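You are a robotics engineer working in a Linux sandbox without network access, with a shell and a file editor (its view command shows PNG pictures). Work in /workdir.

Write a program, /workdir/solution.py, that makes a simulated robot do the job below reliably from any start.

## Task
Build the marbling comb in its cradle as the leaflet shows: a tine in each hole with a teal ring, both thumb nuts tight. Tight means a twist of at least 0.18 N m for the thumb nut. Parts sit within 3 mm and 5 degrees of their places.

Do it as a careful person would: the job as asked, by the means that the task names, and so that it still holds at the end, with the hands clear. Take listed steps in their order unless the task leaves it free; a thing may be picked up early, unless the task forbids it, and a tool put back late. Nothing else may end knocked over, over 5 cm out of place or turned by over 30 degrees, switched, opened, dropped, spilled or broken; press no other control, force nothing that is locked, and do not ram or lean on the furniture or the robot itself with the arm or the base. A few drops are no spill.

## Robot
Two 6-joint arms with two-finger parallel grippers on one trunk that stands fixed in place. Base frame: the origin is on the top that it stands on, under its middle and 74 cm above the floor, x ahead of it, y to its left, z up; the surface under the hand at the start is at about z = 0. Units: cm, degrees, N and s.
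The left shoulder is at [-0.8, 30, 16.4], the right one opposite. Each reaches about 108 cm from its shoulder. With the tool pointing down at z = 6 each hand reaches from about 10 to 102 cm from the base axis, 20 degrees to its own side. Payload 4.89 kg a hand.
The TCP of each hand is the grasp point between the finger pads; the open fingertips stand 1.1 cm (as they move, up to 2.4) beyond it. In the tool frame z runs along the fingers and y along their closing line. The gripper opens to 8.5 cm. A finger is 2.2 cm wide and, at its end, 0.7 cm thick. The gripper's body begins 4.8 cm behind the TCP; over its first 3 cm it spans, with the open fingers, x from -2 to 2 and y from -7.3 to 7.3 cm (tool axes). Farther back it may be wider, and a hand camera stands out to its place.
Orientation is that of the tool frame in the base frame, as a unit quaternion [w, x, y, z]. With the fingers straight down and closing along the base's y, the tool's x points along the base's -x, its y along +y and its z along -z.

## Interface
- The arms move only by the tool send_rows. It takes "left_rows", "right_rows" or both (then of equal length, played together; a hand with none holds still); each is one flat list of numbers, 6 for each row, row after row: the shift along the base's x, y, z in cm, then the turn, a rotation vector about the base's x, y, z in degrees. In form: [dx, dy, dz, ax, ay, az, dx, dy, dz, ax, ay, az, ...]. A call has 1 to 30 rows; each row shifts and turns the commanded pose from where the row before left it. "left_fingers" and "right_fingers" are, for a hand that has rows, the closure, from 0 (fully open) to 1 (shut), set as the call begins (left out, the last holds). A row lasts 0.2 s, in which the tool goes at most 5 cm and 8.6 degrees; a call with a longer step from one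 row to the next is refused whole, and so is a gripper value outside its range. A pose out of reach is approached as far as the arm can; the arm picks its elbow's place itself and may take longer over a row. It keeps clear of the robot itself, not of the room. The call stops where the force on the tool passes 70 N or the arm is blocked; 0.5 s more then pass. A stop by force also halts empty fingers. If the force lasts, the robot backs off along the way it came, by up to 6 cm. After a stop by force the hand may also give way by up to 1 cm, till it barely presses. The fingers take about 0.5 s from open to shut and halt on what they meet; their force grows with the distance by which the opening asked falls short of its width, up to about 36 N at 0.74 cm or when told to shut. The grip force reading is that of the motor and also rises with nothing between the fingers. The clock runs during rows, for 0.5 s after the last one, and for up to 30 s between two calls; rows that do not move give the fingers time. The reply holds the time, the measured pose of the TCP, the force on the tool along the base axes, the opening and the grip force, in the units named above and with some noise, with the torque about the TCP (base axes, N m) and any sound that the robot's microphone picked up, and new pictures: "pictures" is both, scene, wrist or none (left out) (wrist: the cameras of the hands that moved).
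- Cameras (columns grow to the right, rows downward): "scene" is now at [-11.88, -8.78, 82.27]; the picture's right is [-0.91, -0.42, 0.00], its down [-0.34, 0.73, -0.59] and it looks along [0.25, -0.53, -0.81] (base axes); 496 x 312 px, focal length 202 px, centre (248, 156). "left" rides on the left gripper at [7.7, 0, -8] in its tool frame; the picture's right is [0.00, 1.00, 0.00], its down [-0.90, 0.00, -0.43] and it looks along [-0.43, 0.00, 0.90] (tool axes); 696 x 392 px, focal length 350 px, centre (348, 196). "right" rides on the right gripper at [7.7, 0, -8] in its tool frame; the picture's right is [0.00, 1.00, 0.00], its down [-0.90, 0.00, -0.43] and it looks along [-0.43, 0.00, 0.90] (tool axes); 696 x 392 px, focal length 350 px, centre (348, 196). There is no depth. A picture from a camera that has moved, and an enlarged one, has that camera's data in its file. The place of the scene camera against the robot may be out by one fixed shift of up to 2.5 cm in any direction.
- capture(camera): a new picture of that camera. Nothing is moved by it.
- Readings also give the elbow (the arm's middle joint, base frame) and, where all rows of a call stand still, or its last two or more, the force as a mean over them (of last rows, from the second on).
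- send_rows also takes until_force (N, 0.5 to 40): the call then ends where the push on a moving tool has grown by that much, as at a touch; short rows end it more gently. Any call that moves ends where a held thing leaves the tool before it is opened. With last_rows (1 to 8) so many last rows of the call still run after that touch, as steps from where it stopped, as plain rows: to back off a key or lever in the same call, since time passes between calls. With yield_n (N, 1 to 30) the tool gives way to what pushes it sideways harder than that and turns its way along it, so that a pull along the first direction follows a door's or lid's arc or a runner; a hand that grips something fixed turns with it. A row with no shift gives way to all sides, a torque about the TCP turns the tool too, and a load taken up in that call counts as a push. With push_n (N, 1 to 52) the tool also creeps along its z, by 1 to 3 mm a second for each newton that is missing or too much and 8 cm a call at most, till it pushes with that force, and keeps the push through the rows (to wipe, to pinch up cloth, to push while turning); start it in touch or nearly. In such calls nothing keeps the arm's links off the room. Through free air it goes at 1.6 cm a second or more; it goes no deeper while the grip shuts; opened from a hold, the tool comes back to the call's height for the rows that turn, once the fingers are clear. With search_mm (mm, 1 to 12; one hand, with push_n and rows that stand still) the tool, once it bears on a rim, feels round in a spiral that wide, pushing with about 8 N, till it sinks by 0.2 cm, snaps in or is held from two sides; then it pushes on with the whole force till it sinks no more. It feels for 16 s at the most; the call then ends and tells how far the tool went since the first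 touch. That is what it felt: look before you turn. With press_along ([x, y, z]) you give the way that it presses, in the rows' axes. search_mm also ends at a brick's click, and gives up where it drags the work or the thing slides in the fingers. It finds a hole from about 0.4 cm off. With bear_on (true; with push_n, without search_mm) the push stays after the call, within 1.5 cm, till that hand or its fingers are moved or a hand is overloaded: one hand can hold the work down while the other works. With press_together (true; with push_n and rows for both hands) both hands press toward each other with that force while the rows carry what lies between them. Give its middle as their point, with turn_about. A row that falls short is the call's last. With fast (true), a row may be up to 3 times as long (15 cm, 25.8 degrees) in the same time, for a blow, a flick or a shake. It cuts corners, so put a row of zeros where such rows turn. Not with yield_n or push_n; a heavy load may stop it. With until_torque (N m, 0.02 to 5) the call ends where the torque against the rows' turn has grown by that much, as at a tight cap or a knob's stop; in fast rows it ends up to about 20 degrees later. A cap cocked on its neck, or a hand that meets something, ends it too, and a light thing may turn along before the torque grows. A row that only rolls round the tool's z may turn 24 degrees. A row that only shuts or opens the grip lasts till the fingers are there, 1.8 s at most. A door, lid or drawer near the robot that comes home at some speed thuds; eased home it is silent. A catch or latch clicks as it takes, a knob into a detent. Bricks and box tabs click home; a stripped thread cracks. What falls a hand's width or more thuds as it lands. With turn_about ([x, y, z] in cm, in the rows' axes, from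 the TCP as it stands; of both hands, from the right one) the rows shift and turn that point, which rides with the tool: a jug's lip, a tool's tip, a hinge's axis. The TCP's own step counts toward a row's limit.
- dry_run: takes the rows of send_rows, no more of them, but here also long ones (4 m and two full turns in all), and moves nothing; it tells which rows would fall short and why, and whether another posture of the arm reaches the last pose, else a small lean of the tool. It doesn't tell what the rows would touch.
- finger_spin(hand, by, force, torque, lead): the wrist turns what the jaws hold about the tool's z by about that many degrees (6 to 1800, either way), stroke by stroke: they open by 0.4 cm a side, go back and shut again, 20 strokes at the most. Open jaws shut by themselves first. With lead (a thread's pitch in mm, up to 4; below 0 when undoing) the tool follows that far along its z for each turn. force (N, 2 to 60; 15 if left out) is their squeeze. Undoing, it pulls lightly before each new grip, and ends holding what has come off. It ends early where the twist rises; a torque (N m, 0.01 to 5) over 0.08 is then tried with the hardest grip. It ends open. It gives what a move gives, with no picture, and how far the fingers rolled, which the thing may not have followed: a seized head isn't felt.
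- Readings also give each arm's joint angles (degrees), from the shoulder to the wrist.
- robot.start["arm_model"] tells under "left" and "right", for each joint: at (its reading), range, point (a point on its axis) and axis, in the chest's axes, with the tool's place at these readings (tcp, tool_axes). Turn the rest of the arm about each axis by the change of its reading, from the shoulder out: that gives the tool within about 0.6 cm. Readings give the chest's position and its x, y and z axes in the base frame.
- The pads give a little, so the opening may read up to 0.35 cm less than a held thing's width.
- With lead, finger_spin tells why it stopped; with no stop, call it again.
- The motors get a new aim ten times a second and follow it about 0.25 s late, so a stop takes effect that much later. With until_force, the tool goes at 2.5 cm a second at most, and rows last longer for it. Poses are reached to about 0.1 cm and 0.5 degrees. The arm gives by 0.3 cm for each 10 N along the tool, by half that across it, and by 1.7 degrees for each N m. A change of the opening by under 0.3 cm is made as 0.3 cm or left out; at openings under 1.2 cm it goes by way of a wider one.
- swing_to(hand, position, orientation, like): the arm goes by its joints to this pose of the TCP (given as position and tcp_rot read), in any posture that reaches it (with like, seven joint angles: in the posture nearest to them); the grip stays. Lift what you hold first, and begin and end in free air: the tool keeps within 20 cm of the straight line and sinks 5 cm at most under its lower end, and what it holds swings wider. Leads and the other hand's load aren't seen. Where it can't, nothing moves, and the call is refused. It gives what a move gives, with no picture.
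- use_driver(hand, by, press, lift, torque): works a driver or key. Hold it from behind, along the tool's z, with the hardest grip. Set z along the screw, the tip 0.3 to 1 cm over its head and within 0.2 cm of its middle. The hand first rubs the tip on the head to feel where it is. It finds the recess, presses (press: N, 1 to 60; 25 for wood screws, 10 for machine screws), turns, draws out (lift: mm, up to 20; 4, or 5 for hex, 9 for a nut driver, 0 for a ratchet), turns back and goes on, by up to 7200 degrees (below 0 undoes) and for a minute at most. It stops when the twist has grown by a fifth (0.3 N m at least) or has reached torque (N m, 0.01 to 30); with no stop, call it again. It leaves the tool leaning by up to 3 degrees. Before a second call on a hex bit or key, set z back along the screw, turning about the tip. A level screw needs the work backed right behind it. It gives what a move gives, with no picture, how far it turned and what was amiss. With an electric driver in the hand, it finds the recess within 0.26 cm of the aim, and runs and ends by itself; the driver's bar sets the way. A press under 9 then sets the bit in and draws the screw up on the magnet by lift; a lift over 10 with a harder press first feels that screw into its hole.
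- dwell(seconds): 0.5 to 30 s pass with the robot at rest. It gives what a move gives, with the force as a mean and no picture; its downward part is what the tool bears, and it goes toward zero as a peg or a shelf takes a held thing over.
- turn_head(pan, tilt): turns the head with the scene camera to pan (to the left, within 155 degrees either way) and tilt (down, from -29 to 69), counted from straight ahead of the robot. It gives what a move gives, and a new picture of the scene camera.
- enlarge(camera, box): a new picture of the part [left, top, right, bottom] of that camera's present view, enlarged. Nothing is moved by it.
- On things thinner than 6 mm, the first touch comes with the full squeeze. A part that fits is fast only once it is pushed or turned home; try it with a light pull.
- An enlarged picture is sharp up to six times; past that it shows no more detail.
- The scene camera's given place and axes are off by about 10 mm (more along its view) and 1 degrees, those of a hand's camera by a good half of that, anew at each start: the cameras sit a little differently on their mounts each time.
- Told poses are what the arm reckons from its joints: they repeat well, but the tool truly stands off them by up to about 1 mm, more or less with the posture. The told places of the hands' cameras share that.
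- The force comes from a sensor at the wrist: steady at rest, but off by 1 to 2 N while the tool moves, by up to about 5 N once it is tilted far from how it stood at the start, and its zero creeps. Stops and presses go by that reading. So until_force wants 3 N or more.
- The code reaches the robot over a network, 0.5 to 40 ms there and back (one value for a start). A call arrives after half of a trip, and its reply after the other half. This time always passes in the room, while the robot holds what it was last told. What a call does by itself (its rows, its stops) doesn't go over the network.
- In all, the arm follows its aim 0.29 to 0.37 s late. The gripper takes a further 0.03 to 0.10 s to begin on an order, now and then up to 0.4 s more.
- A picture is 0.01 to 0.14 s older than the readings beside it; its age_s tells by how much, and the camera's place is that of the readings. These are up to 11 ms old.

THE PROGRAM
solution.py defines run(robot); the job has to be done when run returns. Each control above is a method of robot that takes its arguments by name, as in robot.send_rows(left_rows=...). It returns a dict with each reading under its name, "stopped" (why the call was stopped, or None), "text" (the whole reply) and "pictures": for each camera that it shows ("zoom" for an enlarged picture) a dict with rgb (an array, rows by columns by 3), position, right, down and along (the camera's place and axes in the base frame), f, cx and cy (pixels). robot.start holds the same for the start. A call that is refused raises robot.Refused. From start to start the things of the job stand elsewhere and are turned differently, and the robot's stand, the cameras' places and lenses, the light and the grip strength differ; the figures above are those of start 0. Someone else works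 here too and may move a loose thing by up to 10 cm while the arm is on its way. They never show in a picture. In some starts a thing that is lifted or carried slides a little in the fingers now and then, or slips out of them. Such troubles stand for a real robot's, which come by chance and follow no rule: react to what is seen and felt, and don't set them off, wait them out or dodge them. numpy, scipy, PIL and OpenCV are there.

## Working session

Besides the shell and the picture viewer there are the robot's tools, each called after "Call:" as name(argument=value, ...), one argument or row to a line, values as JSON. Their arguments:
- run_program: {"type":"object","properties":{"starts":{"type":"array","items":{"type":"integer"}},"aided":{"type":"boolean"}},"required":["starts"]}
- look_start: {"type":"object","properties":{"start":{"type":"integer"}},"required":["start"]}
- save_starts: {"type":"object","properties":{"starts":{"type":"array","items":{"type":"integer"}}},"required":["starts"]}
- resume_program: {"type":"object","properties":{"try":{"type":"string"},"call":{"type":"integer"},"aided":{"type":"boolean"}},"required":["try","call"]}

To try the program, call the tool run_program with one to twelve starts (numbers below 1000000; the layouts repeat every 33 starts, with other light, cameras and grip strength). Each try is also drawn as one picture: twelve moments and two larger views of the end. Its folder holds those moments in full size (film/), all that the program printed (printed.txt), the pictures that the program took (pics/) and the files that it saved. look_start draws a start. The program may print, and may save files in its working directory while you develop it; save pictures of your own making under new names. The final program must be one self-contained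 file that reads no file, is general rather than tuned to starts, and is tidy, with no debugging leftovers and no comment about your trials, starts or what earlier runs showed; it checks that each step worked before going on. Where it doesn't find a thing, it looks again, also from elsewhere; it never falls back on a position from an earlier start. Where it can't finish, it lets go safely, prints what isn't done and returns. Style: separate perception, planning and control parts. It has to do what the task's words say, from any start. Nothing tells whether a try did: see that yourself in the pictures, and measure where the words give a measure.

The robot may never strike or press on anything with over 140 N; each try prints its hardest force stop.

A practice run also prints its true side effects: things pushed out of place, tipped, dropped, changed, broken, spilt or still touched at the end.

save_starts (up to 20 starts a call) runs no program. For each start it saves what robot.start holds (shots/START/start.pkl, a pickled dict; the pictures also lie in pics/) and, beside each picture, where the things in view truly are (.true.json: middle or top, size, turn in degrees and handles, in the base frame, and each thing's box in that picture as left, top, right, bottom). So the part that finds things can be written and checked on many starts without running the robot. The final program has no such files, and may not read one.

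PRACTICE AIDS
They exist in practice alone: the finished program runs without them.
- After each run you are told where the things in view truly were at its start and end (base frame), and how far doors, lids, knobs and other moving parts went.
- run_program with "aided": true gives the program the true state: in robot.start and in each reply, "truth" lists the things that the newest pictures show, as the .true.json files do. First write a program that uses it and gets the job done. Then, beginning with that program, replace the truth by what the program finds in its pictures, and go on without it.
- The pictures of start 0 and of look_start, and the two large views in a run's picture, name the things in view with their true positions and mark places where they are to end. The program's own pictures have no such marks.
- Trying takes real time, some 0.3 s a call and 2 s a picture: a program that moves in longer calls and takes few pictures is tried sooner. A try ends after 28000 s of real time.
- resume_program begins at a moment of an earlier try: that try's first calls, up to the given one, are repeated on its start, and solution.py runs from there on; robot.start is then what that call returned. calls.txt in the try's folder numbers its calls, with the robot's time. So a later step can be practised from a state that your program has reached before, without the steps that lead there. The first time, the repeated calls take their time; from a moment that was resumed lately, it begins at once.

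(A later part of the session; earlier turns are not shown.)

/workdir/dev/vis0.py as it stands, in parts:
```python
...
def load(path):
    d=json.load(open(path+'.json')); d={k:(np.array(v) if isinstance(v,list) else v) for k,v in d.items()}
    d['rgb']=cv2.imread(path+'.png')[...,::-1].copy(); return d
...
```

```bash
cd /workdir; cat dev/parts/30_parts.py dev/parts/40_perception.py
```

```text
# =============================================================================
# Parts
# =============================================================================

SEAT_HEIGHT, GUIDE_HEIGHT = 4.8, 1.0  # the cradle bears the spine at this height, between guides
SPINE_TOP, BAR_TOP = 1.4, 1.2
STUD_X, STUD_TOP = 10.4, 4.8
SHANK, TINE_TOP = 4.8, 5.8
HOLDER_FLOOR, HOLDER_TOP = 0.4, 2.8
NUT_TOP = 1.4
NUT_CATCH = 0.6  # how far a nut slips over its stud before the thread begins
PITCH = 0.1
HOLES = [(x, y) for x in np.arange(-7.5, 8, 3) for y in (-0.9, 0.9)]
HOLDER_HOLES = [(x, 0.0) for x in (-4.0, 0.0, 4.0)]
STUDS = (-STUD_X, STUD_X)


def oblong(length, width, z, x=0.0, y=0.0):
    return vec(x + length / 2 * np.array([1, 1, -1, -1]), y + width / 2 * np.array([1, -1, -1, 1]), z)


def circle(radius, z, x=0.0, y=0.0, count=24):
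    angles = np.arange(count) * 2 * np.pi / count
    return vec(x + radius * np.cos(angles), y + radius * np.sin(angles), z)


def dots(xs, ys, z):
    return vec(*grid(xs, ys), z)


def rim(length, width, z, spacing):
    """Points round an oblong."""
    xs, ys = (np.linspace(-size / 2, size / 2, int(size / spacing) + 2) for size in (length, width))
    return np.concatenate([dots(xs[1:-1], ys[[0, -1]], z), dots(xs[[0, -1]], ys, z)])


class Solid:
    """A convex piece or a flat mark whose outline is looked for in pictures.

    The cue names what sets it off from what lies around it; a telling outline has to show.
    """

    def __init__(self, cue, *layers, telling=True):
        self.cue, self.corners, self.telling = cue, np.concatenate(layers), telling


@dataclass
class Marks:
    """Points of a thing that have a paint (weight over 0), or beside it that have not (below 0)."""

    paint: str
    points: np.ndarray
    weight: float


@dataclass
class Hold:
    """How a part is taken: across this width, the fingers no lower than this height."""

    width: float
    opening: float
    lowest: float
    offsets: tuple
    rods: Capsules


@dataclass(eq=False)
class Kind:
    name: str
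    size: float  # half its length
    period: float  # it looks the same after a turn by this much; 0 if it is round
    solids: list
    boxes: list
    marks: list = field(default_factory=list)
    hold: Hold = None


def plank_rods(z):
    return [((-11.4, y, z), (11.4, y, z), z + 0.1) for y in (-1.35, 0, 1.35)]


PLANK_DOTS = [0, -3, 3, -6, 6, -9, 9, -11.3, 11.3], [0, -1.2, 1.2]

SPINE = Kind(
    "spine", 12.0, 180,
    solids=[Solid("warm", oblong(24, 4, 0), oblong(24, 4, SPINE_TOP))]
    + [Solid("dark", circle(0.22, SPINE_TOP, x, y), telling=False) for x, y in HOLES]
    + [Solid("cool", circle(0.74, SPINE_TOP, x, y), telling=False) for x, y in HOLES]
    + [Solid("cool", circle(0.3, SPINE_TOP, x), circle(0.3, STUD_TOP - 0.15, x), circle(0.18, STUD_TOP, x),
             telling=False) for x in STUDS],
    boxes=[Box.standing(24, 4, 0, SPINE_TOP)] + [Box.standing(0.6, 0.6, SPINE_TOP, STUD_TOP, x) for x in STUDS],
    marks=[Marks("wood", dots(*PLANK_DOTS, SPINE_TOP), 1.0), Marks("wood", rim(26.4, 6.4, 0.7, 3), -1.0),
           Marks("teal", vec(*np.transpose(HOLES), SPINE_TOP), 1.0)],
    hold=Hold(4.0, 5.6, 0.25, (0, -2.5, 2.5), Capsules.of(
        plank_rods(SPINE_TOP / 2) + [((x, 0, SPINE_TOP), (x, 0, STUD_TOP - 0.3), 0.4) for x in STUDS])))

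BAR = Kind(
    "handle bar", 12.0, 180,
    solids=[Solid("warm", oblong(24, 4, 0), oblong(24, 4, BAR_TOP)),
            Solid("any", oblong(10.8, 2.2, BAR_TOP), oblong(10.8, 2.2, 3.3), oblong(10.2, 1.6, 3.6), telling=False)]
    + [Solid("dark", circle(0.36, BAR_TOP, x), telling=False) for x in STUDS],
    boxes=[Box.standing(24, 4, 0, BAR_TOP), Box.standing(10.8, 2.2, BAR_TOP, 3.6)],
    marks=[Marks("walnut", dots(*PLANK_DOTS, BAR_TOP), 1.0), Marks("walnut", rim(26.4, 6.4, 0.6, 3), -1.0)],
    hold=Hold(2.2, 4.2, BAR_TOP + 0.4, (0, -2.0, 2.0), Capsules.of(
        plank_rods(BAR_TOP / 2) + [((-4.4, 0, 2.5), (4.4, 0, 2.5), 1.2)])))

NUT = Kind(
    "thumb nut", 1.3, 0,
    solids=[Solid("warm", circle(1.29, 0), circle(1.29, NUT_TOP - 0.1), circle(1.2, NUT_TOP)),
            Solid("dark", circle(0.34, NUT_TOP))],
    boxes=[Box.standing(2.5, 2.5, 0, NUT_TOP)],
    marks=[Marks("brass", circle(0.8, 1.0, count=8), 1.0), Marks("brass", circle(2.4, 0.7, count=10), -1.0)],
    hold=Hold(2.6, 4.0, 0.22, (0,), Capsules.of([((0, 0, 0.7), (0, 0, 0.7), 1.4)])))

TINE = Kind(
    "tine", 2.9, 0,
    solids=[Solid("any", circle(0.6, SHANK), circle(0.6, TINE_TOP - 0.1), circle(0.5, TINE_TOP)),
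            Solid("any", circle(0.08, 0), circle(0.2, 0.5), circle(0.2, SHANK)),
            Solid("any", circle(0.51, TINE_TOP), telling=False)],
    boxes=[Box.standing(1.15, 1.15, SHANK, TINE_TOP), Box.standing(0.4, 0.4, 0, SHANK)],
    hold=Hold(1.2, 2.6, SHANK - 0.1, (0,), Capsules.of([((0, 0, 0.3), (0, 0, TINE_TOP - 0.5), 0.4)])))

HOLDER = Kind(
    "tine holder", 5.8, 180,
    solids=[Solid("warm", oblong(11.6, 5.4, 0), oblong(11.6, 5.4, HOLDER_TOP))],
    boxes=[Box.standing(11.6, 5.4, 0, HOLDER_TOP)],
    marks=[Marks("wood", dots([-2, 2, -5, 5], [0, -1.9, 1.9], HOLDER_TOP), 1.0),
           Marks("wood", rim(14.6, 8.4, 1.4, 2.5), -1.0)])

GUIDES = [guide for s in (-1, 1) for guide in (
    (0.8, 5.8, s * 12.45, 0), (2.8, 0.8, s * 10.6, -2.45), (2.8, 0.8, s * 10.6, 2.45))]
CRADLE = Kind(
    "cradle", 14.5, 180,
    solids=[Solid("dark", oblong(28.95, 8, 0), oblong(28.95, 8, 0.95))]
    + [Solid("cool", oblong(length, width, SEAT_HEIGHT, x, y), oblong(length, width, SEAT_HEIGHT + 0.55, x, y),
             oblong(length - 0.5, width - 0.5, SEAT_HEIGHT + GUIDE_HEIGHT, x, y)) for length, width, x, y in GUIDES]
    + [Solid("light", circle(0.36, 1.0, x, y), telling=False) for x in (-13.72, 13.72) for y in (-3, 3)],
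    boxes=[Box.standing(29, 8, 0, 1.0)] + [Box.standing(3.6, 5.8, 1.0, SEAT_HEIGHT, x) for x in (-11.05, 11.05)]
    + [Box.standing(length, width, SEAT_HEIGHT, SEAT_HEIGHT + GUIDE_HEIGHT, x, y) for length, width, x, y in GUIDES],
    marks=[Marks("slate", dots([0, -4, 4, -8, 8, -13, 13], [0, -3, 3], 1.0), 1.0),
           Marks("slate", rim(32, 11, 0.4, 4), -1.0),
           Marks("blue", np.concatenate([dots([-12.45, 12.45], [-2, 0, 2], 5.4),
                                         dots([-11.2, -10, 10, 11.2], [-2.45, 2.45], 5.4)]), 1.0)])


def on_board(*points):
    """Points of the leaflet's page, from the middle of its foot."""
    return carry(BOARD, vec(*np.transpose(points), 0))


BOARD = shift(y=-9.9) @ turn(x=60)
LEAFLET = Kind(
    "leaflet", 21.0, 360,
    solids=[Solid("paper", on_board((-21, 0.7), (21, 0.7), (21, 30.7), (-21, 30.7)), telling=False),
            Solid("dark", on_board((5.8, 5.1), (19.6, 5.1), (19.6, 8.9), (5.8, 8.9))),
            Solid("dark", on_board((-9.4, 7), (2.8, 4), (4.3, 6.3), (3, 8.9), (-0.1, 10.2), (-4.8, 11.1), (-8, 10.6))),
            Solid("dark", on_board((-19.6, 20.6), (-11.5, 18.7), (-10.6, 20.3), (-11.4, 21.4), (-19, 22.8)),
                  telling=False)],
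    boxes=[Box.standing(42, 30.7, -4, 0, y=15.35).moved(BOARD), Box.standing(42, 10.6, 0, 15, y=4.4)],
    marks=[Marks("ink", on_board((10, 7), (15, 7), (6.8, 7), (18.6, 7), (12.5, 5.9), (12.5, 8.1), (-7.5, 7.4), (-4, 6.7),
                                 (1.5, 5.4), (-2.5, 9.5), (-18.3, 21.2), (-15, 20.4), (-12, 20)), 1.0),
           Marks("ink", on_board((8, 3), (13, 3), (18, 3), (8, 11), (13, 11), (18, 11), (-7, 4), (-2, 3), (2, 12),
                                 (-5, 13), (-11, 8), (-17, 17), (-12, 16.5), (-14, 24), (3, 16), (12, 16)), -1.0)])


@dataclass(eq=False)
class Thing:
    """Something on the table; it moves along with the thing that it sits in."""

    kind: Kind
    local: np.ndarray
    base: "Thing" = None

    @property
    def pose(self):
        return self.local if self.base is None else self.base.pose @ self.local

    def put(self, pose):
        self.local = pose if self.base is None else inverse(self.base.pose) @ pose

    def boxes(self):
        return [box.moved(self.pose) for box in self.kind.boxes]

    def middle(self):
        return origin(self.pose @ self.kind.boxes[0].pose)


@dataclass
class Seat:
    """A place for a part: in a base or, without one, on the table.  The part sinks into it by depth."""

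    base: Thing
    local: np.ndarray
    depth: float = 0.0

    @property
    def pose(self):
        return self.local if self.base is None else self.base.pose @ self.local


def holder_seats(holder):
    return [Seat(holder, shift(x, y, HOLDER_FLOOR), HOLDER_TOP - HOLDER_FLOOR) for x, y in HOLDER_HOLES]


class World:
    """What is known to stand on the table."""

    def __init__(self):
        self.things, self.surveyed = [], False

    def all(self, kind):
        return [thing for thing in self.things if thing.kind is kind]

    def boxes(self, but=()):
        return [box for thing in self.things if thing not in but for box in thing.boxes()]

    def occupant(self, seat):
        return next((thing for thing in self.things if thing.base is seat.base
                     and norm(origin(thing.local) - origin(seat.local)) < 1.0), None)


# =============================================================================
# Perception
# =============================================================================

# Paints as log(red / green) and log(blue / green) against the grey of the table, and their spreads.
PAINTS = {"wood": (0.24, -0.46, 0.14, 0.2), "walnut": (0.38, -0.22, 0.16, 0.14), "brass": (0.22, -1.0, 0.24, 0.34),
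          "teal": (-0.8, -0.03, 0.4, 0.2), "blue": (-0.55, 0.36, 0.28, 0.18), "grey": (0.0, 0.0, 0.13, 0.17)}
LEAST_STEP = {"warm": 0.16, "cool": 0.16, "dark": 0.16, "light": 0.14, "paper": 0.08, "any": 0.08}
SIGHT = 90.0  # things are looked for up to this far from the camera
ON_TABLE = np.array([3.0, 3.0, 1e-3, 1e-3, 1e-3, 30.0])  # how far a fit may move a thing, for each freedom
ANY_WAY = np.array([1.0, 1.0, 1.0, 5.0, 5.0, 5.0])


class View:
    """One picture, with the place of its camera and the pieces of the robot that stand before it."""

    def __init__(self, picture, mount, fingers, links, whole=None):
        axes = Rotation.from_matrix(np.stack([picture[key] for key in ("right", "down", "along")], 1))
        self.told = frame(axes.as_matrix(), np.array(picture["position"], float))
        self.focal, self.centre = picture["f"], np.array([picture["cx"], picture["cy"]]) - 0.5
        self.mount, self.fingers, self.links = mount, fingers, links
        self.colours = cv2.GaussianBlur(picture["rgb"].astype(np.float32), (0, 0), 0.7)
        logs = np.log(self.colours + 10)
        self.size = np.array(logs.shape[1::-1])
        light, tint = logs.mean(-1), logs[..., ::2] - logs[..., 1:2]
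        if whole is None:
            grey = (norm(tint) < 0.2) & (light > np.quantile(light, 0.3))
            self.table = (np.median(light[grey]), np.median(tint[grey], 0)) if grey.any() else (light.mean(), 0)
        else:
            self.table = whole.table
        self.light, self.tint = light - self.table[0], tint - self.table[1]

    @property
    def pose(self):
        return self.told @ twist(self.mount)

    def project(self, points, mount=None):
        camera = self.pose if mount is None else self.told @ twist(mount)
        local = (points - origin(camera)) @ camera[:3, :3]
        return local[..., :2] / np.maximum(local[..., 2:], 0.1) * self.focal + self.centre

    def ground(self, pixels, z):
        """The points at height z that these pixels look at."""
        rays = vec(*np.moveaxis((pixels - self.centre) / self.focal, -1, 0), 1) @ self.pose[:3, :3].T
        return origin(self.pose) + rays * ((z - self.pose[2, 3]) / np.minimum(rays[..., 2], -1e-3))[..., None]

    def scale(self, points):
        """Pixels for each cm at these points."""
        return self.focal / np.maximum((points - origin(self.pose)) @ self.pose[:3, 2], 1)

    def sees(self, points, boxes=()):
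        eye, pixels = origin(self.pose), self.project(points)
        seen = ((pixels > 3) & (pixels < self.size - 4)).all(-1)
        seen[seen] = ~hidden(eye, points[seen], self.fingers + list(boxes), self.links)
        return seen

    def sample(self, image, pixels):
        flat_pixels = pixels.reshape(-1, 2)
        x, y = (np.clip(flat_pixels[:, k], 0, self.size[k] - 1) for k in (0, 1))
        return map_coordinates(image, [y, x], order=1).reshape(pixels.shape[:-1])

    def paint(self, name):
        """For each pixel, how like that paint it is, from 0 to 1."""
        if name == "slate":
            return self.paint("grey") * np.clip((-0.25 - self.light) / 0.25, 0, 1)
        if name == "ink":
            return np.clip((-0.25 - self.light) / 0.3, 0, 1)
        red, blue, red_spread, blue_spread = PAINTS[name]
        off = ((self.tint[..., 0] - red) / red_spread) ** 2 + ((self.tint[..., 1] - blue) / blue_spread) ** 2
        return np.exp(-0.25 * off ** 2)

    def cue(self, name):
        """Pictures in which a solid with that cue is higher than its surroundings."""
        warmth = self.tint[..., 0] - self.tint[..., 1]
        return {"warm": [warmth], "cool": [-warmth], "dark": [-self.light], "light": [self.light],
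                "paper": [self.light + warmth], "any": [self.light, 0.7 * warmth]}[name]


def hidden(eye, points, boxes, links):
    """Whether a box or a link of the robot lies between the eye and each point."""
    near = points + 0.2 * unit(eye - points)
    behind = (segment_distance(eye[..., None, :], near[..., None, :], links.a, links.b) < links.radius).any(-1)
    for box in boxes:
        behind |= box.blocks(eye, near)
    return behind


@dataclass
class Trace:
    """Points on the outlines of a thing, and where a picture shows an edge for them."""

    view: View
    points: np.ndarray
    normals: np.ndarray
    pixels: np.ndarray
    found: np.ndarray
    telling: np.ndarray
    in_view: float

    def misfit(self, pose, mount=None):
        return dot(self.view.project(carry(pose, self.points), mount) - self.pixels, self.normals)

    def shown(self, pose):
        """The share of the telling outlines in view that the picture bears out."""
        allowed = np.maximum(1.3, 0.06 * self.view.scale(carry(pose, self.points)))
        agrees = self.found & (np.abs(self.misfit(pose)) < allowed)
        return agrees[self.telling].mean() if self.telling.any() else 0.0


def outline(view, solid, pose):
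    """Points along a solid's outline, in its own frame, with the outward direction in the picture."""
    pixels = view.project(carry(pose, solid.corners))
    hull = cv2.convexHull(pixels.astype(np.float32), returnPoints=False).ravel()
    ends = np.roll(hull, -1)
    sides = pixels[ends] - pixels[hull]
    way = np.concatenate([[0], np.cumsum(norm(sides))])
    count = int(np.clip(way[-1] / 5, 8, 160))
    along = (np.arange(count) + 0.5) / count * way[-1]
    side = np.clip(np.searchsorted(way, along) - 1, 0, len(hull) - 1)
    part = ((along - way[side]) / (norm(sides)[side] + 1e-9))[:, None]
    points = solid.corners[hull[side]] * (1 - part) + solid.corners[ends[side]] * part
    normals = unit(sides[side][:, ::-1] * [1, -1])
    return points, normals * np.sign(dot(normals, pixels[hull[side]] - pixels[hull].mean(0)))[:, None]


def find_edges(view, cue, pixels, normals, reach):
    """For each pixel the clearest edge of that cue along its normal, within reach pixels."""
    offsets = np.arange(-np.ceil(reach) - 4, np.ceil(reach) + 4.1, 0.5)
    lines = pixels[:, None] + offsets[:, None] * normals[:, None]
    lines = lines + np.array([-1.5, 0, 1.5])[:, None, None, None] * (normals[:, ::-1] * [1, -1])[:, None]

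    def falls(images):
        return np.stack([-8 * gaussian_filter1d(view.sample(image, lines).mean(0), 1.6, order=1, mode="nearest")
                         for image in images], -1)

    def best_peak(curves, around, width):
        near = (offsets[1:-1] - around) / width
        peaks = (curves[:, 1:-1] >= curves[:, :-2]) & (curves[:, 1:-1] > curves[:, 2:]) & (np.abs(near) <= 1)
        liking = peaks * np.clip(curves[:, 1:-1], 0, None) * np.exp(-near ** 2)
        best = liking.argmax(1) + 1
        before, at, after = (curves[np.arange(len(best)), best + k] for k in (-1, 0, 1))
        exact = offsets[best] + 0.25 * (before - after) / np.minimum(before - 2 * at + after, -1e-6)
        return exact, at * (liking.max(1) > 0)

    steps = falls(view.cue(cue))
    rough, step = best_peak(norm(steps) if cue == "any" else steps[..., 0], 0, reach)
    exact, contrast = best_peak(norm(falls(np.moveaxis(view.colours, -1, 0))), rough[:, None], 2.5)
    found = step > LEAST_STEP[cue]
    return pixels + (found * np.where(contrast > 0, exact, rough))[:, None] * normals, found


def trace(view, kind, pose, error, boxes=(), solids=None):
    """Looks for a thing's outlines within error cm of where the pose puts them."""
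    solids = [solid for solid in solids or kind.solids
              if solid.telling or np.ptp(solid.corners, axis=0).max() > 1.6 * error]
    outlines = [outline(view, solid, pose) for solid in solids]
    points, normals = (np.concatenate(column) for column in zip(*outlines))
    owner = np.repeat(np.arange(len(solids)), [len(line[0]) for line in outlines])
    cues, telling = (np.array([getattr(solid, key) for solid in solids])[owner] for key in ("cue", "telling"))
    places = carry(pose, points)
    own = [Box(pose @ box.pose, box.half * (1 if kind.period else [0.85, 0.85, 1]) - 0.1) for box in kind.boxes]
    seen = view.sees(places, own + list(boxes))
    reach = max(2.5, error * np.median(view.scale(places)))
    pixels, found = view.project(places), np.zeros(len(points), bool)
    for cue in set(cues[seen]):
        these = seen & (cues == cue)
        pixels[these], found[these] = find_edges(view, cue, pixels[these], normals[these], reach)
    in_view = seen[telling].mean() if telling.any() else seen.mean()
    return Trace(view, points[seen], normals[seen], pixels[seen], found[seen], telling[seen], in_view)


@dataclass
class Fit:
    pose: np.ndarray
    shown: float  # share of the outlines in view that the pictures bear out
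    in_view: float
    doubt: float  # how far its ends may be off, level
    traces: list


def fit(views, kind, guess, error, freedom=ON_TABLE, boxes=(), pivot=np.eye(4), solids=None):
    """Moves a thing's pose, about the pivot in its frame, till its outlines lie on the pictures' edges."""
    def posed(x):
        return guess @ pivot @ twist(x * freedom) @ inverse(pivot)

    x, spread = np.zeros(6), np.eye(6)
    for reach in np.geomspace(error, min(error, 0.12), 5):
        traces = [trace(view, kind, posed(x), reach, boxes, solids) for view in views]
        noise = [max(0.5, 0.25 * reach * view.scale(origin(guess))) for view in views]

        def misfits(x):
            pose = posed(x)
            return np.concatenate([t.misfit(pose)[t.found] / n for t, n in zip(traces, noise)])

        x, spread = robust_solve(misfits, x)
    pose = posed(x)
    traces = [trace(view, kind, pose, min(error, 0.12), boxes, solids) for view in views]
    weights = [t.telling.sum() + 1e-6 for t in traces]
    doubt = np.sqrt(np.diag(spread)) * freedom
    return Fit(pose, np.average([t.shown(pose) for t in traces], weights=weights), max(t.in_view for t in traces),
               norm(doubt[:2]) + np.radians(doubt[5]) * kind.size * (kind.period > 0), traces)


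def robust_solve(misfits, x):
    """Least squares that discounts outliers; each unknown is expected within 1 of 0. Also gives the covariance."""
    for _ in range(4):
        now = misfits(x)
        slopes = np.stack([(misfits(x + 1e-4 * axis) - now) / 1e-4 for axis in np.eye(len(x))], 1)
        weighted = slopes.T / (1 + (now / 2) ** 2) ** 2 / 4
        spread = np.linalg.inv(weighted @ slopes + np.eye(len(x)))
        x = x - spread @ (weighted @ now + x)
    return x, spread


def propose(view, kind, boxes, z=0.0, count=4):
    """Rough poses at which the picture has a thing's paints."""
    step, anchor = min(1.0, kind.size / 3), kind.marks[0].points[0]
    columns, rows = (np.arange(2, size, 4) for size in view.size)
    pixels = np.stack(grid(columns, rows), -1).astype(float)
    places = view.ground(pixels, z + anchor[2])
    clear = view.sees(places, boxes) & (norm(places - origin(view.pose)) < SIGHT)
    clear_image = cv2.resize(clear.reshape(len(columns), -1).T.astype(np.uint8), tuple(view.size.tolist()),
                             interpolation=cv2.INTER_NEAREST)
    blur = 0.25 * step * view.focal / view.pose[2, 3]
    paints = {marks.paint: cv2.GaussianBlur(view.paint(marks.paint), (0, 0), blur) for marks in kind.marks}
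    seeds = places[clear & (view.sample(paints[kind.marks[0].paint], pixels) > 0.3)]
    seeds = vec(*(np.unique(np.round(seeds[:, :2] / step), axis=0) * step).T, z + anchor[2])
    yaws = np.arange(0, kind.period, np.clip(70 / kind.size, 5, 12)) if kind.period else np.zeros(1)
    scores = np.zeros((len(yaws), len(seeds)))
    for marks in kind.marks:
        image = np.where(clear_image > 0, paints[marks.paint], np.nan)
        image[[0, -1]] = image[:, [0, -1]] = np.nan
        least = 0.75 * len(marks.points) if marks.weight > 0 else 1
        for row, yaw in zip(scores, yaws):
            at = view.project(seeds[:, None] + carry(turn(z=yaw), marks.points - anchor))
            at = np.clip(at + 0.5, 0, view.size - 1).astype(int)
            values = image[at[..., 1], at[..., 0]]
            row += marks.weight * np.nansum(values, 1) / np.maximum(np.isfinite(values).sum(1), least)
    poses = []
    while len(poses) < count and scores.max(initial=0) > 0.4:
        yaw, seed = np.unravel_index(scores.argmax(), scores.shape)
        poses.append(shift(*seeds[seed]) @ turn(z=yaws[yaw]) @ shift(*-anchor))
        scores[:, norm(seeds - seeds[seed]) < np.clip(kind.size / 2, 2.5, 6)] = 0
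    return poses
```

```bash
cd /workdir; cat dev/parts/50_planning.py dev/parts/60_control.py
```

```text
# =============================================================================
# Planning
# =============================================================================

# Room is told in four figures: what the robot's own limits leave, the gap from the arm to the things,
# the gap from the held part to the things, and the height of hand and part over the travel floor.
CLOSE = np.array([0.0, 0.12, -np.inf, -np.inf])
TRAVEL = np.array([0.3, 2.0, 2.0, 0.0])
AMPLE = 6.0  # more room than this is not told apart
LOW_FLOOR, HIGH_FLOOR = 7.0, 29.0  # over the job's loose things, and over whatever else may stand about
SWING = np.array([1.0, 1.0, 0.7, 0.5, 0.45, 0.25])  # about how far the hand goes for a degree of each joint
TUCKED = np.array([[0, -15, 100, 85, 90, 0], [0, -40, 110, 70, 90, 0]], float)
LEANS = np.array([0, 12, -12, 22, -22, 32, -32, 42, -42], float)
HOVER = 2.0  # a held part is aimed from this far over its seat
STOP_OVER_COST = 6.0


@dataclass
class Rig:
    """An arm as it is to move: its opening, and the part that it holds with its pose in the tool frame."""

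    side: str
    opening: float
    kind: Kind = None
    held: np.ndarray = None


@dataclass
class Move:
    """One carry: which hand takes the part, how (the tool's pose in the part's frame), and where to."""

    cost: float
    side: str
    grip: np.ndarray
    seat: Seat


def grips(kind):
    """The tool's poses, in a part's frame, in which it can be held, and what each costs."""
    lean, offset = grid(LEANS, kind.hold.offsets)
    axes, slant = tool_axes(0, lean), np.radians(np.abs(lean))
    low_corner = np.interp(np.abs(lean), [0, 20, 45], [1.1, 0.6, 0.3])
    tips = vec(offset + np.sign(lean) * (1.1 * np.cos(slant) - low_corner), 0, kind.hold.lowest + 1.1 * np.sin(slant))
    poses = frame(axes[:, :3, :3], tips - finger_reach(kind.hold.width) * axes[:, :3, 2])
    return poses, (lean / np.where(lean < 0, 16, 25)) ** 2 + 0.3 * np.abs(offset)


def turns(kind):
    """The turns about its upright that leave a part as it is."""
    return turn(z=np.arange(0, 360, kind.period or 15))


def swing(start, end):
    return norm((end - start) * SWING)


class Planner:
    """Chooses postures and routes from what is known of the robot and the table."""

    def __init__(self, body, world):
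        self.body, self.world, self.rest = body, world, {}

    def room(self, rig, joints, idle=None):
        """The four figures of room for each posture; idle is the other arm's posture, if not the present one."""
        joints = np.asarray(joints, float)
        room = np.full(joints.shape[:-1] + (4,), -np.inf)
        arm, other = ARMS[rig.side], OTHER[rig.side]
        able = arm.slack(np.nan_to_num(joints)) > -1
        if not able.any():
            return room
        joints, idle = joints[able], self.body.joints(other) if idle is None else idle
        tool, links = arm.pose(joints), arm.links(joints, arm.KEEP_OUT_RADII)
        idle_tool, idle_opening = ARMS[other].pose(idle), self.body.opening(other)
        hand = hand_keep_out(rig.opening).moved(tool)
        rest_of_robot = (HEAD_COLUMN + ARMS[other].links(idle, arm.KEEP_OUT_RADII)
                         + hand_keep_out(idle_opening).moved(idle_tool))
        limits = [arm.slack(joints), (hand + links[arm.WRIST]).gaps(links[arm.ROOT]).min(-1) - KEEP_OUT,
                  (hand + links[arm.MOVING]).gaps(rest_of_robot).min(-1) - KEEP_OUT]
        links = arm.links(joints, arm.TRUE_RADII)
        hand = hand_shape(rig.opening).moved(tool)
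        limits.append(self.gap(links[arm.SHOULDERS]) - 0.2)
        arm_gap, load_gap, height = self.gap(hand + links[arm.OUTER]), np.full(len(joints), AMPLE), self.height(hand)
        if rig.kind:
            load = rig.kind.hold.rods.moved(tool @ rig.held)
            robot = links[arm.ROOT] + ARMS[other].links(idle, arm.TRUE_RADII) + HEAD_COLUMN
            limits.append(load.gaps(robot + hand_shape(idle_opening).moved(idle_tool)).min(-1) - 1.0)
            load_gap, height = self.gap(load), np.minimum(height, self.height(load))
        room[able] = np.stack([np.min(limits, 0), arm_gap, load_gap, height], -1)
        return room

    def gap(self, rods):
        """The least gap from the rods to the table and the things on it."""
        centres, radii = rods.spheres()
        gaps = np.minimum(centres[..., 2] - radii, AMPLE)
        for thing in self.world.things:
            near = norm(centres - thing.middle()) < radii + 1.3 * thing.kind.size + AMPLE
            points, sizes = centres[near], np.broadcast_to(radii, near.shape)[near]
            if len(points):
                gaps[near] = np.min([gaps[near]] + [box.distance(points) - sizes for box in thing.boxes()], 0)
        return gaps.min(-1)

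    def height(self, rods):
        """How far the rods stay over the travel floor, which is low only round the job's things."""
        ends, radii = np.concatenate([rods.a, rods.b], -2), np.tile(rods.radius, 2)
        away = np.full(ends.shape[:-1], np.inf)
        for thing in self.world.things if self.world.surveyed else ():
            if thing.kind is not LEAFLET:
                away = np.minimum(away, norm((ends - thing.middle())[..., :2]) - thing.kind.size)
        return (ends[..., 2] - radii - np.interp(away, [16, 30], [LOW_FLOOR, HIGH_FLOOR])).min(-1)

    # ---- routes ----

    def route(self, rig, goal):
        """Postures that lead from the present one to the goal in straight legs of the joints, or None."""
        arm = ARMS[rig.side]
        ends = np.stack([self.body.joints(rig.side), goal])
        ends_room = np.maximum(self.room(rig, ends), -20)

        def passable(joints):
            easing = ends_room - 0.1 + 0.12 * swing(joints[:, None], ends)[..., None]
            return (self.room(rig, joints) >= np.minimum(easing.min(1), TRAVEL)).all(-1)

        def leg_is_free(start, end):
            return passable(np.linspace(start, end, int(swing(start, end) / 1.5) + 3)[1:-1]).all()

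        if leg_is_free(*ends):
            return [goal]
        line = arm.pose(np.linspace(*ends, 5))
        outward = unit((origin(line) - arm.foot) * [1, 1, 0])
        stops = [arm.joints(shift(*(out * outward + up * UP).T) @ line)
                 for out, up in ((0, 4), (0, 10), (0, 22), (7, 4), (12, 12), (-10, 10), (-20, 22))]
        headings = np.concatenate([ends[:, 0], np.arange(ends[:, 0].min() - 30, ends[:, 0].max() + 31, 30)])
        heading, posture, roll = grid(headings, range(len(TUCKED)), ends[:, 5])
        stops.append(TUCKED[posture] + np.outer(heading, np.eye(6)[0]) + np.outer(roll, np.eye(6)[5]))
        stops = np.concatenate(stops)
        stops = np.concatenate([ends, stops[(self.room(rig, stops) >= TRAVEL).all(-1)]])
        lengths, checked = swing(stops[:, None], stops) + 8, set()
        lengths[0, 1] = 0
        for _ in range(250):
            before, way = dijkstra(lengths, indices=0, return_predecessors=True)[1], [1]
            if before[1] < 0:
                break
            while way[0]:
                way.insert(0, before[way[0]])
            for leg in zip(way, way[1:]):
                if leg not in checked and not leg_is_free(*stops[list(leg)]):
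                    lengths[leg] = 0
                    break
                checked.add(leg)
            else:
                return list(stops[way[1:]])
        return None

    def choose_rests(self):
        """For each arm, the folded posture in which it is least in the other one's way."""
        places = np.concatenate([carry(self.world.all(CRADLE)[0].pose, dots([-10, -5, 0, 5, 10], [0], 12))]
                                + [[thing.middle() + 6 * UP] for thing in self.world.things if thing.kind.hold])
        place, yaw, lean = grid(range(len(places)), np.arange(0, 360, 45), (0, 25))
        for side, arm in ARMS.items():
            working = ARMS[OTHER[side]]
            joints = working.joints(shift(*places[place].T) @ tool_axes(yaw, lean))
            joints = joints[working.slack(np.nan_to_num(joints)) > 0]
            busy = (working.links(joints, arm.KEEP_OUT_RADII)[arm.MOVING]
                    + hand_keep_out(4).moved(working.pose(joints)))
            rests = TUCKED[0] + np.outer(np.arange(-165, 166, 15), np.eye(6)[0])
            rests = rests[(self.room(Rig(side, FULL_OPENING), rests, TUCKED[0] - [90, 0, 0, 0, 0, 0]) >= TRAVEL).all(-1)]
            gaps = [np.minimum(busy.gaps(arm.links(rest, arm.KEEP_OUT_RADII)
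                                         + hand_keep_out(4).moved(arm.pose(rest))).min(-1), 6).sum() for rest in rests]
            self.rest[side] = rests[np.argmax(np.array(gaps) / max(len(joints), 1) - 0.002 * np.abs(rests[:, 0]))]

    # ---- viewpoints ----

    def viewpoints(self, sides, points, weights, distance, unlike=()):
        """Hands and postures whose camera sees the most of the weighted points, the best first.

        Postures in which the tool is turned like one of the unlike poses count less.
        """
        aims, left = [], weights.copy()
        while len(aims) < 10 and left.max() > 0.05 * weights.max():
            aims.append(points[left.argmax()])
            left[norm(points - aims[-1]) < 0.3 * distance] = 0
        aims.append(np.average(points, axis=0, weights=weights))
        aim, yaw, slope = grid(range(len(aims)), np.arange(0, 360, 30), (0, 18, 36))
        axes = (tool_axes(yaw, slope - 25.5) @ CAMERA)[:, :3, :3]
        tools = frame(axes, np.array(aims)[aim] - distance * axes[:, :, 2]) @ inverse(CAMERA)
        choices = []
        for side in sides:
            arm, other = ARMS[side], OTHER[side]
            joints = arm.joints(tools)
            rig = Rig(side, self.body.opening(side))
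            fine = (self.room(rig, joints) >= TRAVEL + [0.7, 0.5, 0, 0]).all(-1)
            joints, poses = joints[fine], tools[fine]
            in_tool = carry(inverse(poses), points)
            x, y, z = np.moveaxis(carry(inverse(CAMERA), in_tool), -1, 0)
            seen = (np.abs(x) < 0.88 * z) & (np.abs(y) < 0.48 * z) & (norm(vec(x, y, z)) < 1.5 * distance)
            for box in finger_boxes(rig.opening):
                seen &= ~box.blocks(origin(CAMERA), in_tool)
            worth = 1 / (1 + swing(self.body.joints(side), joints) / 400)
            for pose in unlike:
                worth = worth * np.clip(norm(step_between(pose, poses)[:, 3:]) / 110, 0.05, 1)
            idle = (HEAD_COLUMN + ARMS[other].links(self.body.joints(other), arm.TRUE_RADII)
                    + hand_shape(self.body.opening(other))[8:].moved(self.body.pose(other)))
            leaflets = [box for thing in self.world.all(LEAFLET) for box in thing.boxes()]
            for k in np.argsort(-(seen @ weights) * worth)[:50]:
                links = idle + arm.links(joints[k], arm.TRUE_RADII)[arm.ROOT]
                clear = ~hidden(origin(poses[k] @ CAMERA), points[seen[k]], leaflets, links)
                choices.append((weights[seen[k]] @ clear * worth[k], side, joints[k]))
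        return [choice[1:] for choice in sorted(choices, key=lambda choice: -choice[0]) if choice[0] > 0]

    # ---- carries ----

    def strain(self, side, kind, tools, held, rise):
        """What it costs to bring the tool to each pose from rise above it; infinite where it cannot be done."""
        arm, idle = ARMS[side], self.rest[OTHER[side]]
        joints = np.stack([arm.joints(shift(z=height) @ tools) for height in (0, rise)])
        room = self.room(Rig(side, kind.hold.opening), joints, idle)
        fine = (room >= CLOSE).all((0, -1)) & (swing(*np.nan_to_num(joints)) < 40)
        held = np.broadcast_to(held, tools.shape)[fine]
        room[1, fine, 0] = self.room(Rig(side, kind.hold.opening, kind, held), joints[1, fine], idle)[:, 0]
        limits, gap = np.moveaxis(room.min(0)[..., :2], -1, 0)
        cost = 3 * np.clip(1 - limits / 2, 0, 1) ** 2 + 2 * np.clip(1 - gap / 0.6, 0, 1) ** 2
        return np.where(fine & (limits >= 0), cost, np.inf)

    def ways(self, side, kind, pose, rise):
        """What it costs to hold a part at that pose, for each of its grips and turns."""
        holds, _ = grips(kind)
        return self.strain(side, kind, pose @ turns(kind) @ holds[:, None], inverse(holds)[:, None], rise)

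    def moves(self, part, seat, sides=SIDES):
        """The carries that take the part straight to the seat, the best first."""
        kind, moves = part.kind, []
        holds, costs = grips(kind)
        for side in sides:
            takes = self.ways(side, kind, part.pose, lift_for(part))
            if np.isfinite(takes).any():
                tools = part.pose @ turns(kind) @ holds[:, None]
                takes += np.nan_to_num(swing(self.body.joints(side), ARMS[side].joints(tools))) / 250
                totals = takes + (costs + self.ways(side, kind, seat.pose, seat.depth + HOVER).min(1))[:, None]
                moves += [Move(totals[g, t], side, turns(kind)[t] @ holds[g], seat)
                          for g, t in np.argwhere(np.isfinite(totals))]
        return sorted(moves, key=lambda move: move.cost)

    def puts(self, rig, seat):
        """The poses that the held part can take in the seat, the best first."""
        poses = seat.pose @ turns(rig.kind)
        tools, rise = poses @ inverse(rig.held), seat.depth + HOVER
        costs = self.strain(rig.side, rig.kind, tools, rig.held, rise)
        costs += np.nan_to_num(swing(self.body.joints(rig.side), ARMS[rig.side].joints(shift(z=rise) @ tools))) / 250
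        return [poses[k] for k in np.argsort(costs) if np.isfinite(costs[k])]


def lift_for(part):
    """How far a part has to be raised to be clear of where it sits."""
    return max(LOW_FLOOR + 0.5 - part.pose[2, 3], 3.0 if part.base is None else part.kind.hold.lowest + 1.5)


# =============================================================================
# Control
# =============================================================================

ROW_SHIFT, ROW_TURN, CALL_ROWS = 4.6, 8.0, 30


class Body:
    """The robot: its latest readings, its cameras, and the moves that it is given."""

    def __init__(self, robot):
        self.robot, self.state = robot, dict(robot.start)
        self.mounts = {side: np.zeros(6) for side in SIDES}  # how far each camera sits off its told place

    def call(self, control, **arguments):
        try:
            reply = getattr(self.robot, control)(**arguments)
        except self.robot.Refused as refusal:
            raise Failure(f"{control} was refused: {refusal}") from refusal
        self.state.update(reply)
        return reply

    # ---- readings ----

    def pose(self, side):
        axes = Rotation.from_quat(np.roll(self.state[side + "_tcp_rot"], -1)).as_matrix()
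        return frame(axes, self.state[side + "_position"])

    def joints(self, side):
        return np.delete(np.array(self.state[side + "_joint angles"], float), 2)

    def opening(self, side):
        return self.state[side + "_opening"]

    def holds(self, side, kind):
        return abs(self.opening(side) - kind.hold.width + 0.05) < 0.35 and self.state[side + "_grip_force"] > 6

    def wrench(self, side):
        """Force on the tool, and torque about the TCP."""
        return np.array(self.state[side + "_ft_force"], float), np.array(self.state[side + "_ft_torque"], float)

    # ---- cameras ----

    def view(self, side, picture, whole=None):
        arm, other = ARMS[side], OTHER[side]
        links = (HEAD_COLUMN + arm.links(self.joints(side), arm.TRUE_RADII)[arm.ROOT]
                 + ARMS[other].links(self.joints(other), arm.TRUE_RADII)
                 + hand_shape(self.opening(other)).moved(self.pose(other)))
        fingers = [box.moved(self.pose(side)) for box in finger_boxes(self.opening(side))]
        return View(picture, self.mounts[side], fingers, links, whole)

    def look(self, side):
        return self.view(side, self.call("capture", camera=side)["pictures"][side])

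    def magnify(self, side, whole, points):
        """An enlarged picture of the part of the whole view that holds the points."""
        pixels = np.clip(whole.project(points), 0, whole.size)
        size = whole.size * np.clip((np.ptp(pixels, axis=0) / whole.size).max() + 0.03, 0.25, 1)
        corner = np.clip((pixels.min(0) + pixels.max(0) - size) / 2, 0, whole.size - size)
        box = [int(value) for value in (*corner, *(corner + size))]
        return self.view(side, self.call("enlarge", camera=side, box=box)["pictures"]["zoom"], whole)

    # ---- moves ----

    def rows(self, side, poses):
        return step_between(np.concatenate([[self.pose(side)], poses[:-1]]), poses)

    def follow(self, side, poses, opening=None, **options):
        """Takes the tool through the poses, one for each row; tells whether it was stopped."""
        rows = self.rows(side, np.asarray(poses))
        if opening is not None:
            options[side + "_fingers"] = float(np.clip(1 - opening / FULL_OPENING, 0, 1))
        for first in range(0, len(rows), CALL_ROWS):
            options[side + "_rows"] = rows[first:first + CALL_ROWS].ravel().tolist()
            if self.call("send_rows", **options)["stopped"]:
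                return True
        return False

    def set_fingers(self, side, opening):
        self.follow(side, [self.pose(side)], opening)

    def glide(self, side, goal, pace=1.0, **options):
        """A straight move at that share of the top speed; tells whether it was stopped."""
        start = self.pose(side)
        return self.follow(side, between(start, goal, eased(effort(step_between(start, goal)) / pace)), **options)

    def settle(self, side, goal):
        """Takes out what is left between the tool and the goal."""
        for _ in range(3):
            left = step_between(self.pose(side), goal)
            if norm(left[:3]) < 0.04 and norm(left[3:]) < 0.25:
                return
            self.glide(side, goal, 0.5)
        if norm(left[:3]) > 0.5 or norm(left[3:]) > 2:
            raise Failure(f"the {side} hand falls short of its aim")

    def route_poses(self, side, route):
        arm, poses = ARMS[side], []
        for start, end in zip([self.joints(side)] + route, route):
            fine = np.linspace(start, end, 100)
            along = arm.pose(fine)
            spent = np.concatenate([[0], np.cumsum(effort(step_between(along[:-1], along[1:])) + 1e-6)])
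            shares = np.interp(eased(spent[-1]) * spent[-1], spent, np.linspace(0, 1, len(fine)))
            poses.append(arm.pose(start + shares[:, None] * (end - start)))
        return np.concatenate(poses)

    def travel(self, side, route, opening=None):
        poses = self.route_poses(side, route)
        if self.follow(side, np.concatenate([poses, poses[-1:]]), opening):
            raise Failure(f"the {side} arm was stopped on its way")
        if swing(self.joints(side), route[-1]) > 8:
            raise Failure(f"the {side} arm did not arrive")

    def can_follow(self, side, route, then=()):
        """Asks the robot whether it could go along the route, and from there straight through further poses."""
        poses = self.route_poses(side, route)
        picks = np.linspace(len(poses) - 1, 0, min(len(poses), CALL_ROWS - len(then)))[::-1]
        poses = np.array([*poses[np.round(picks).astype(int)], *then])
        try:
            return "every row is in reach" in self.call("dry_run", **{side + "_rows": self.rows(side, poses).ravel().tolist()})["text"]
        except Failure:
            return False


def effort(steps):
    """How many rows each step takes at the top speed."""
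    return np.maximum(norm(steps[..., :3]) / ROW_SHIFT, norm(steps[..., 3:]) / ROW_TURN)


def eased(rows):
    """How far along a move of that many full rows each row ends, if it starts and stops gently."""
    for count in range(1, int(rows) + 6):
        order = np.arange(count)
        sizes = np.minimum(1, np.minimum(0.5 * (order + 1), 0.3 * (count - order)))
        if sizes.sum() >= rows:
            break
    return np.cumsum(sizes) / sizes.sum()
```

```bash
cd /workdir; cat solution.py; cat dev/plib.py dev/rec.py dev/t1.py dev/t6.py; cat mont.py; ls runs runs/015_start0 runs/015_start0/pics
```

```text
import sys,time; sys.path.insert(0,'/workdir/dev')
from sol import *
from rec import Rec
def run(robot):
    robot=Rec(robot); body=Body(robot); world=World(); pl=Planner(body,world); t0=time.time()
    cells=dots(np.arange(4,73,4),np.arange(-100,101,4),0)
    centre=np.mean([origin(body.pose(s)) for s in SIDES],0)*[0,1,0]+[28,0,0]
    w=np.exp(-(norm((cells-centre)/[32,48,1]))**4)
    for arm in ARMS.values(): w[norm(cells-arm.foot)<11]=0
    cells,w=cells[w>.03],w[w>.03]
    def note(v):
        w[v.sees(cells)&(norm(cells-origin(v.pose))<75)]*=.15
    for s in SIDES: note(body.look(s))
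    for k in range(6):
        t=time.time()
        for side,q in pl.viewpoints(SIDES,cells,w,50)[:8]:
            r=pl.route(Rig(side,body.opening(side)),q)
            if r is not None and body.can_follow(side,r): break
            print('skip',side,q.round(),r is None, body.state['text'][:200])
        t1=time.time()-t
        body.travel(side,r); note(body.look(side))
    body.call('capture',camera='scene')
    robot.save()
import sys, importlib, os, subprocess
sys.path.insert(0,'/workdir/dev')
import numpy as np, cv2
np.set_printoptions(suppress=True,linewidth=170,precision=3)
import vis0
from sol import *
import sol
NOLINKS=Capsules.of([((6,-42,0),(6,-42,17),6.5)])
def mkview(path,mount=None,opening=8.5,whole=None,links=NOLINKS):
    p=vis0.load(path); mount=np.zeros(6) if mount is None else mount
    v=View(p,mount,[],links,whole); tool=v.told@inverse(CAMERA); v.fingers=[b.moved(tool) for b in finger_boxes(opening)]
    v.rgb=p['rgb']; v.name=path.split('/')[-1]; v.tool=tool; return v
def draw(view,traces=(),scale=2,img=None):
    if img is None: img=cv2.resize(view.rgb[...,::-1],None,fx=scale,fy=scale,interpolation=cv2.INTER_CUBIC).copy()
    for t,pose in traces:
        P=view.project(carry(pose,t.points))
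        for p,q,f in zip(P,t.pixels,t.found):
            cv2.circle(img,tuple(np.round(((p+.5)*scale-.5)*16).astype(int).tolist()),12,(0,255,0) if f else (0,0,255),-1,cv2.LINE_AA,4)
            if f: cv2.line(img,tuple(np.round(((p+.5)*scale-.5)*16).astype(int).tolist()),tuple(np.round(((q+.5)*scale-.5)*16).astype(int).tolist()),(255,0,255),1,cv2.LINE_AA,4)
    return img
def desc(pose): return f"({pose[0,3]:.2f},{pose[1,3]:.2f},{pose[2,3]:.2f}) yaw {yaw_of(pose):.2f} tilt {tilt_of(pose):.1f}"
def sheet(ims,cols,out='/workdir/pics/m.png'):
    h=max(i.shape[0] for i in ims); w=max(i.shape[1] for i in ims); o=[]
    for i in ims:
        c=np.zeros((h,w,3),np.uint8); c[:i.shape[0],:i.shape[1]]=i; o.append(c)
    while len(o)%cols: o.append(np.zeros((h,w,3),np.uint8))
    cv2.imwrite(out,np.vstack([np.hstack(o[k:k+cols]) for k in range(0,len(o),cols)]))
import pickle
class Rec:
    """wraps the robot, keeps the readings of each picture"""
    def __init__(s,robot): s._r=robot; s.start=robot.start; s.Refused=robot.Refused; s.log=[]; s.state={k:v for k,v in robot.start.items() if k not in('pictures','arm_model')}; s.first=dict(s.state)
    def __getattr__(s,name):
        f=getattr(s._r,name)
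        def g(**k):
            r=f(**k); s.state.update({a:b for a,b in r.items() if a!='pictures'})
            if name in('capture','enlarge'): s.log.append((name,k['camera'],dict(s.state)))
            return r
        return g
    def save(s): pickle.dump((s.first,s.log),open('states.pkl','wb'))
from plib import *
import time
R='/workdir/runs/006_start22/pics/'
mL=np.array([0.07,-0.18,-0.77,0.3,0.9,0.5])
for name in ['003_right','014_right','027_right','039_left','046_left','054_left','057_left','063_left','074_left','084_left','089_left']:
    v=mkview(R+name,mL if 'left' in name else None)
    print('==',name,v.table)
    for kind in (SPINE,BAR,NUT,HOLDER,CRADLE):
        t=time.time(); ps=propose(v,kind,[]); t1=time.time()-t
        for p in ps:
            t=time.time(); f=fit([v],kind,p,1.2 if kind.size>3 else .6)
            print(f'  {kind.name:12s} {desc(p)} -> {desc(f.pose)} shown {f.shown:.2f} inview {f.in_view:.2f} doubt {f.doubt:.2f}  t {t1:.2f} {time.time()-t:.2f}')
from plib import *
import time
class B:
    q=dict(left=np.array([0,-15,100,85,90,0.]),right=np.array([-40,-15,100,85,90,0.]))
    def joints(s,side): return s.q[side]
    def opening(s,side): return 4.
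    def pose(s,side): return ARMS[side].pose(s.q[side])
for cy in(-36,-41,-46):
    w=World(); c=Thing(CRADLE,flat(20.5,cy,90)); sp=Thing(SPINE,shift(z=4.8),c); w.things=[c,sp,Thing(LEAFLET,flat(52,-35,-90)),Thing(NUT,flat(30,-10)),Thing(NUT,flat(30,-70))]; w.surveyed=True
    p=Planner(B(),w); t=time.time(); p.choose_rests(); print(cy,p.rest,time.time()-t); print(LEANS)
    for side in SIDES:
        for x,y in HOLES[::2]+HOLES[1::2]:
            t=time.time(); r=p.ways(side,TINE,sp.pose@shift(x,y,1.4-4.8),6.8)
            print(side,origin(sp.pose@shift(x,y,0))[:2],np.round(r.min(1),1),np.isfinite(r).sum(1),round(time.time()-t,2))
        w.things.remove(sp); print(side,'spine',np.round(p.ways(side,SPINE,sp.pose,3).min(1),1)[::3]); w.things.append(sp)
        print(side,'bar',np.round(p.ways(side,BAR,sp.pose@shift(z=2.4),4.4).min(1),1)[::3])
        w.things.append(Thing(BAR,shift(z=2.4),sp))
        for x in STUDS: r=p.ways(side,NUT,sp.pose@shift(x,0,3.6),2.6); print(side,'nut',x,np.round(r.min(1),1),np.isfinite(r).sum(1))
        w.things.pop()
import sys, cv2, numpy as np
out=sys.argv[1]; cols=int(sys.argv[2]); ims=[cv2.imread(f) for f in sys.argv[3:]]
h=max(i.shape[0] for i in ims); w=max(i.shape[1] for i in ims)
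o=[]
for f,i in zip(sys.argv[3:],ims):
    c=np.zeros((h,w,3),np.uint8); c[:i.shape[0],:i.shape[1]]=i
    cv2.putText(c,f.split('/')[-1][:-4],(3,14),0,0.45,(0,255,255),1); o.append(c)
while len(o)%cols: o.append(np.zeros((h,w,3),np.uint8))
cv2.imwrite(out,np.vstack([np.hstack(o[k:k+cols]) for k in range(0,len(o),cols)]))
runs:
002_start1
004_start22
005_start22
006_start22
007_start22
008_start22
009_start22
010_start22
011_start22
012_start22
013_start22
014_start22
015_start0
015_start1
015_start2
015_start3
016_start10
016_start11
016_start12
016_start13
016_start14
016_start23
016_start4
016_start5
016_start6
016_start7
016_start8
016_start9

runs/015_start0:
calls.txt
film
film.png
pics
printed.txt
solution.py
states.pkl

runs/015_start0/pics:
000_left.json
000_left.png
000_right.json
000_right.png
000_scene.json
000_scene.png
001_left.json
001_left.png
002_right.json
002_right.png
006_left.json
006_left.png
009_left.json
009_left.png
013_right.json
013_right.png
016_right.json
016_right.png
020_left.json
020_left.png
025_right.json
025_right.png
026_scene.json
026_scene.png
```

View /workdir/start0/pics/000_scene.png

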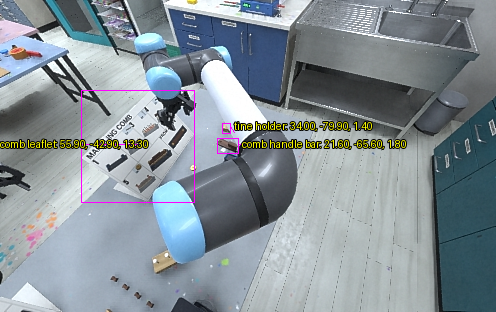

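```bash
cd /workdir; python3 mont.py pics/m.png 3 $(ls runs/015_start0/pics/*.png | grep -v 000_ ); python3 - <<'E'
import pickle
f,log=pickle.load(open('/workdir/runs/015_start0/states.pkl','rb'))
print(f.keys())
for c,cam,s in log[:3]:
    print(c,cam,[ (t.get('name'), t) for t in s['truth']][:2])
E
```

```text
dict_keys(['stopped', 'text', 'time', 'left_position', 'left_tcp_rot', 'left_ft_force', 'left_ft_torque', 'left_opening', 'left_grip_force', 'left_joint angles', 'left_elbow', 'right_position', 'right_tcp_rot', 'right_ft_force', 'right_ft_torque', 'right_opening', 'right_grip_force', 'right_joint angles', 'right_elbow', 'chest position', 'chest axes', 'head pan, tilt', 'truth'])
capture left [('comb spine', {'name': 'comb spine', 'centre': [26.2, -26.3, 2.4], 'size': [24.0, 4.0, 4.8], 'yaw': 168.0, 'tilt': 0, 'foot_top_z': [0.0, 4.8]}), ('comb tine', {'name': 'comb tine', 'centre': [33.4, -75.9, 3.3], 'size': [1.2, 1.2, 5.8], 'yaw': -83.0, 'tilt': 1, 'foot_top_z': [0.4, 6.2]})]
capture right [('comb spine', {'name': 'comb spine', 'centre': [26.2, -26.3, 2.4], 'size': [24.0, 4.0, 4.8], 'yaw': 168.0, 'tilt': 0, 'foot_top_z': [0.0, 4.8]}), ('comb tine', {'name': 'comb tine', 'centre': [33.4, -75.9, 3.3], 'size': [1.2, 1.2, 5.8], 'yaw': -83.0, 'tilt': 1, 'foot_top_z': [0.4, 6.2]})]
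capture left [('comb spine', {'name': 'comb spine', 'centre': [26.2, -26.3, 2.4], 'size': [24.0, 4.0, 4.8], 'yaw': 168.0, 'tilt': 0, 'foot_top_z': [0.0, 4.8]}), ('comb tine', {'name': 'comb tine', 'centre': [22.5, -6.5, 3.3], 'size': [1.2, 1.2, 5.8], 'yaw': -125.0, 'tilt': 1, 'foot_top_z': [0.4, 6.2]})]
```

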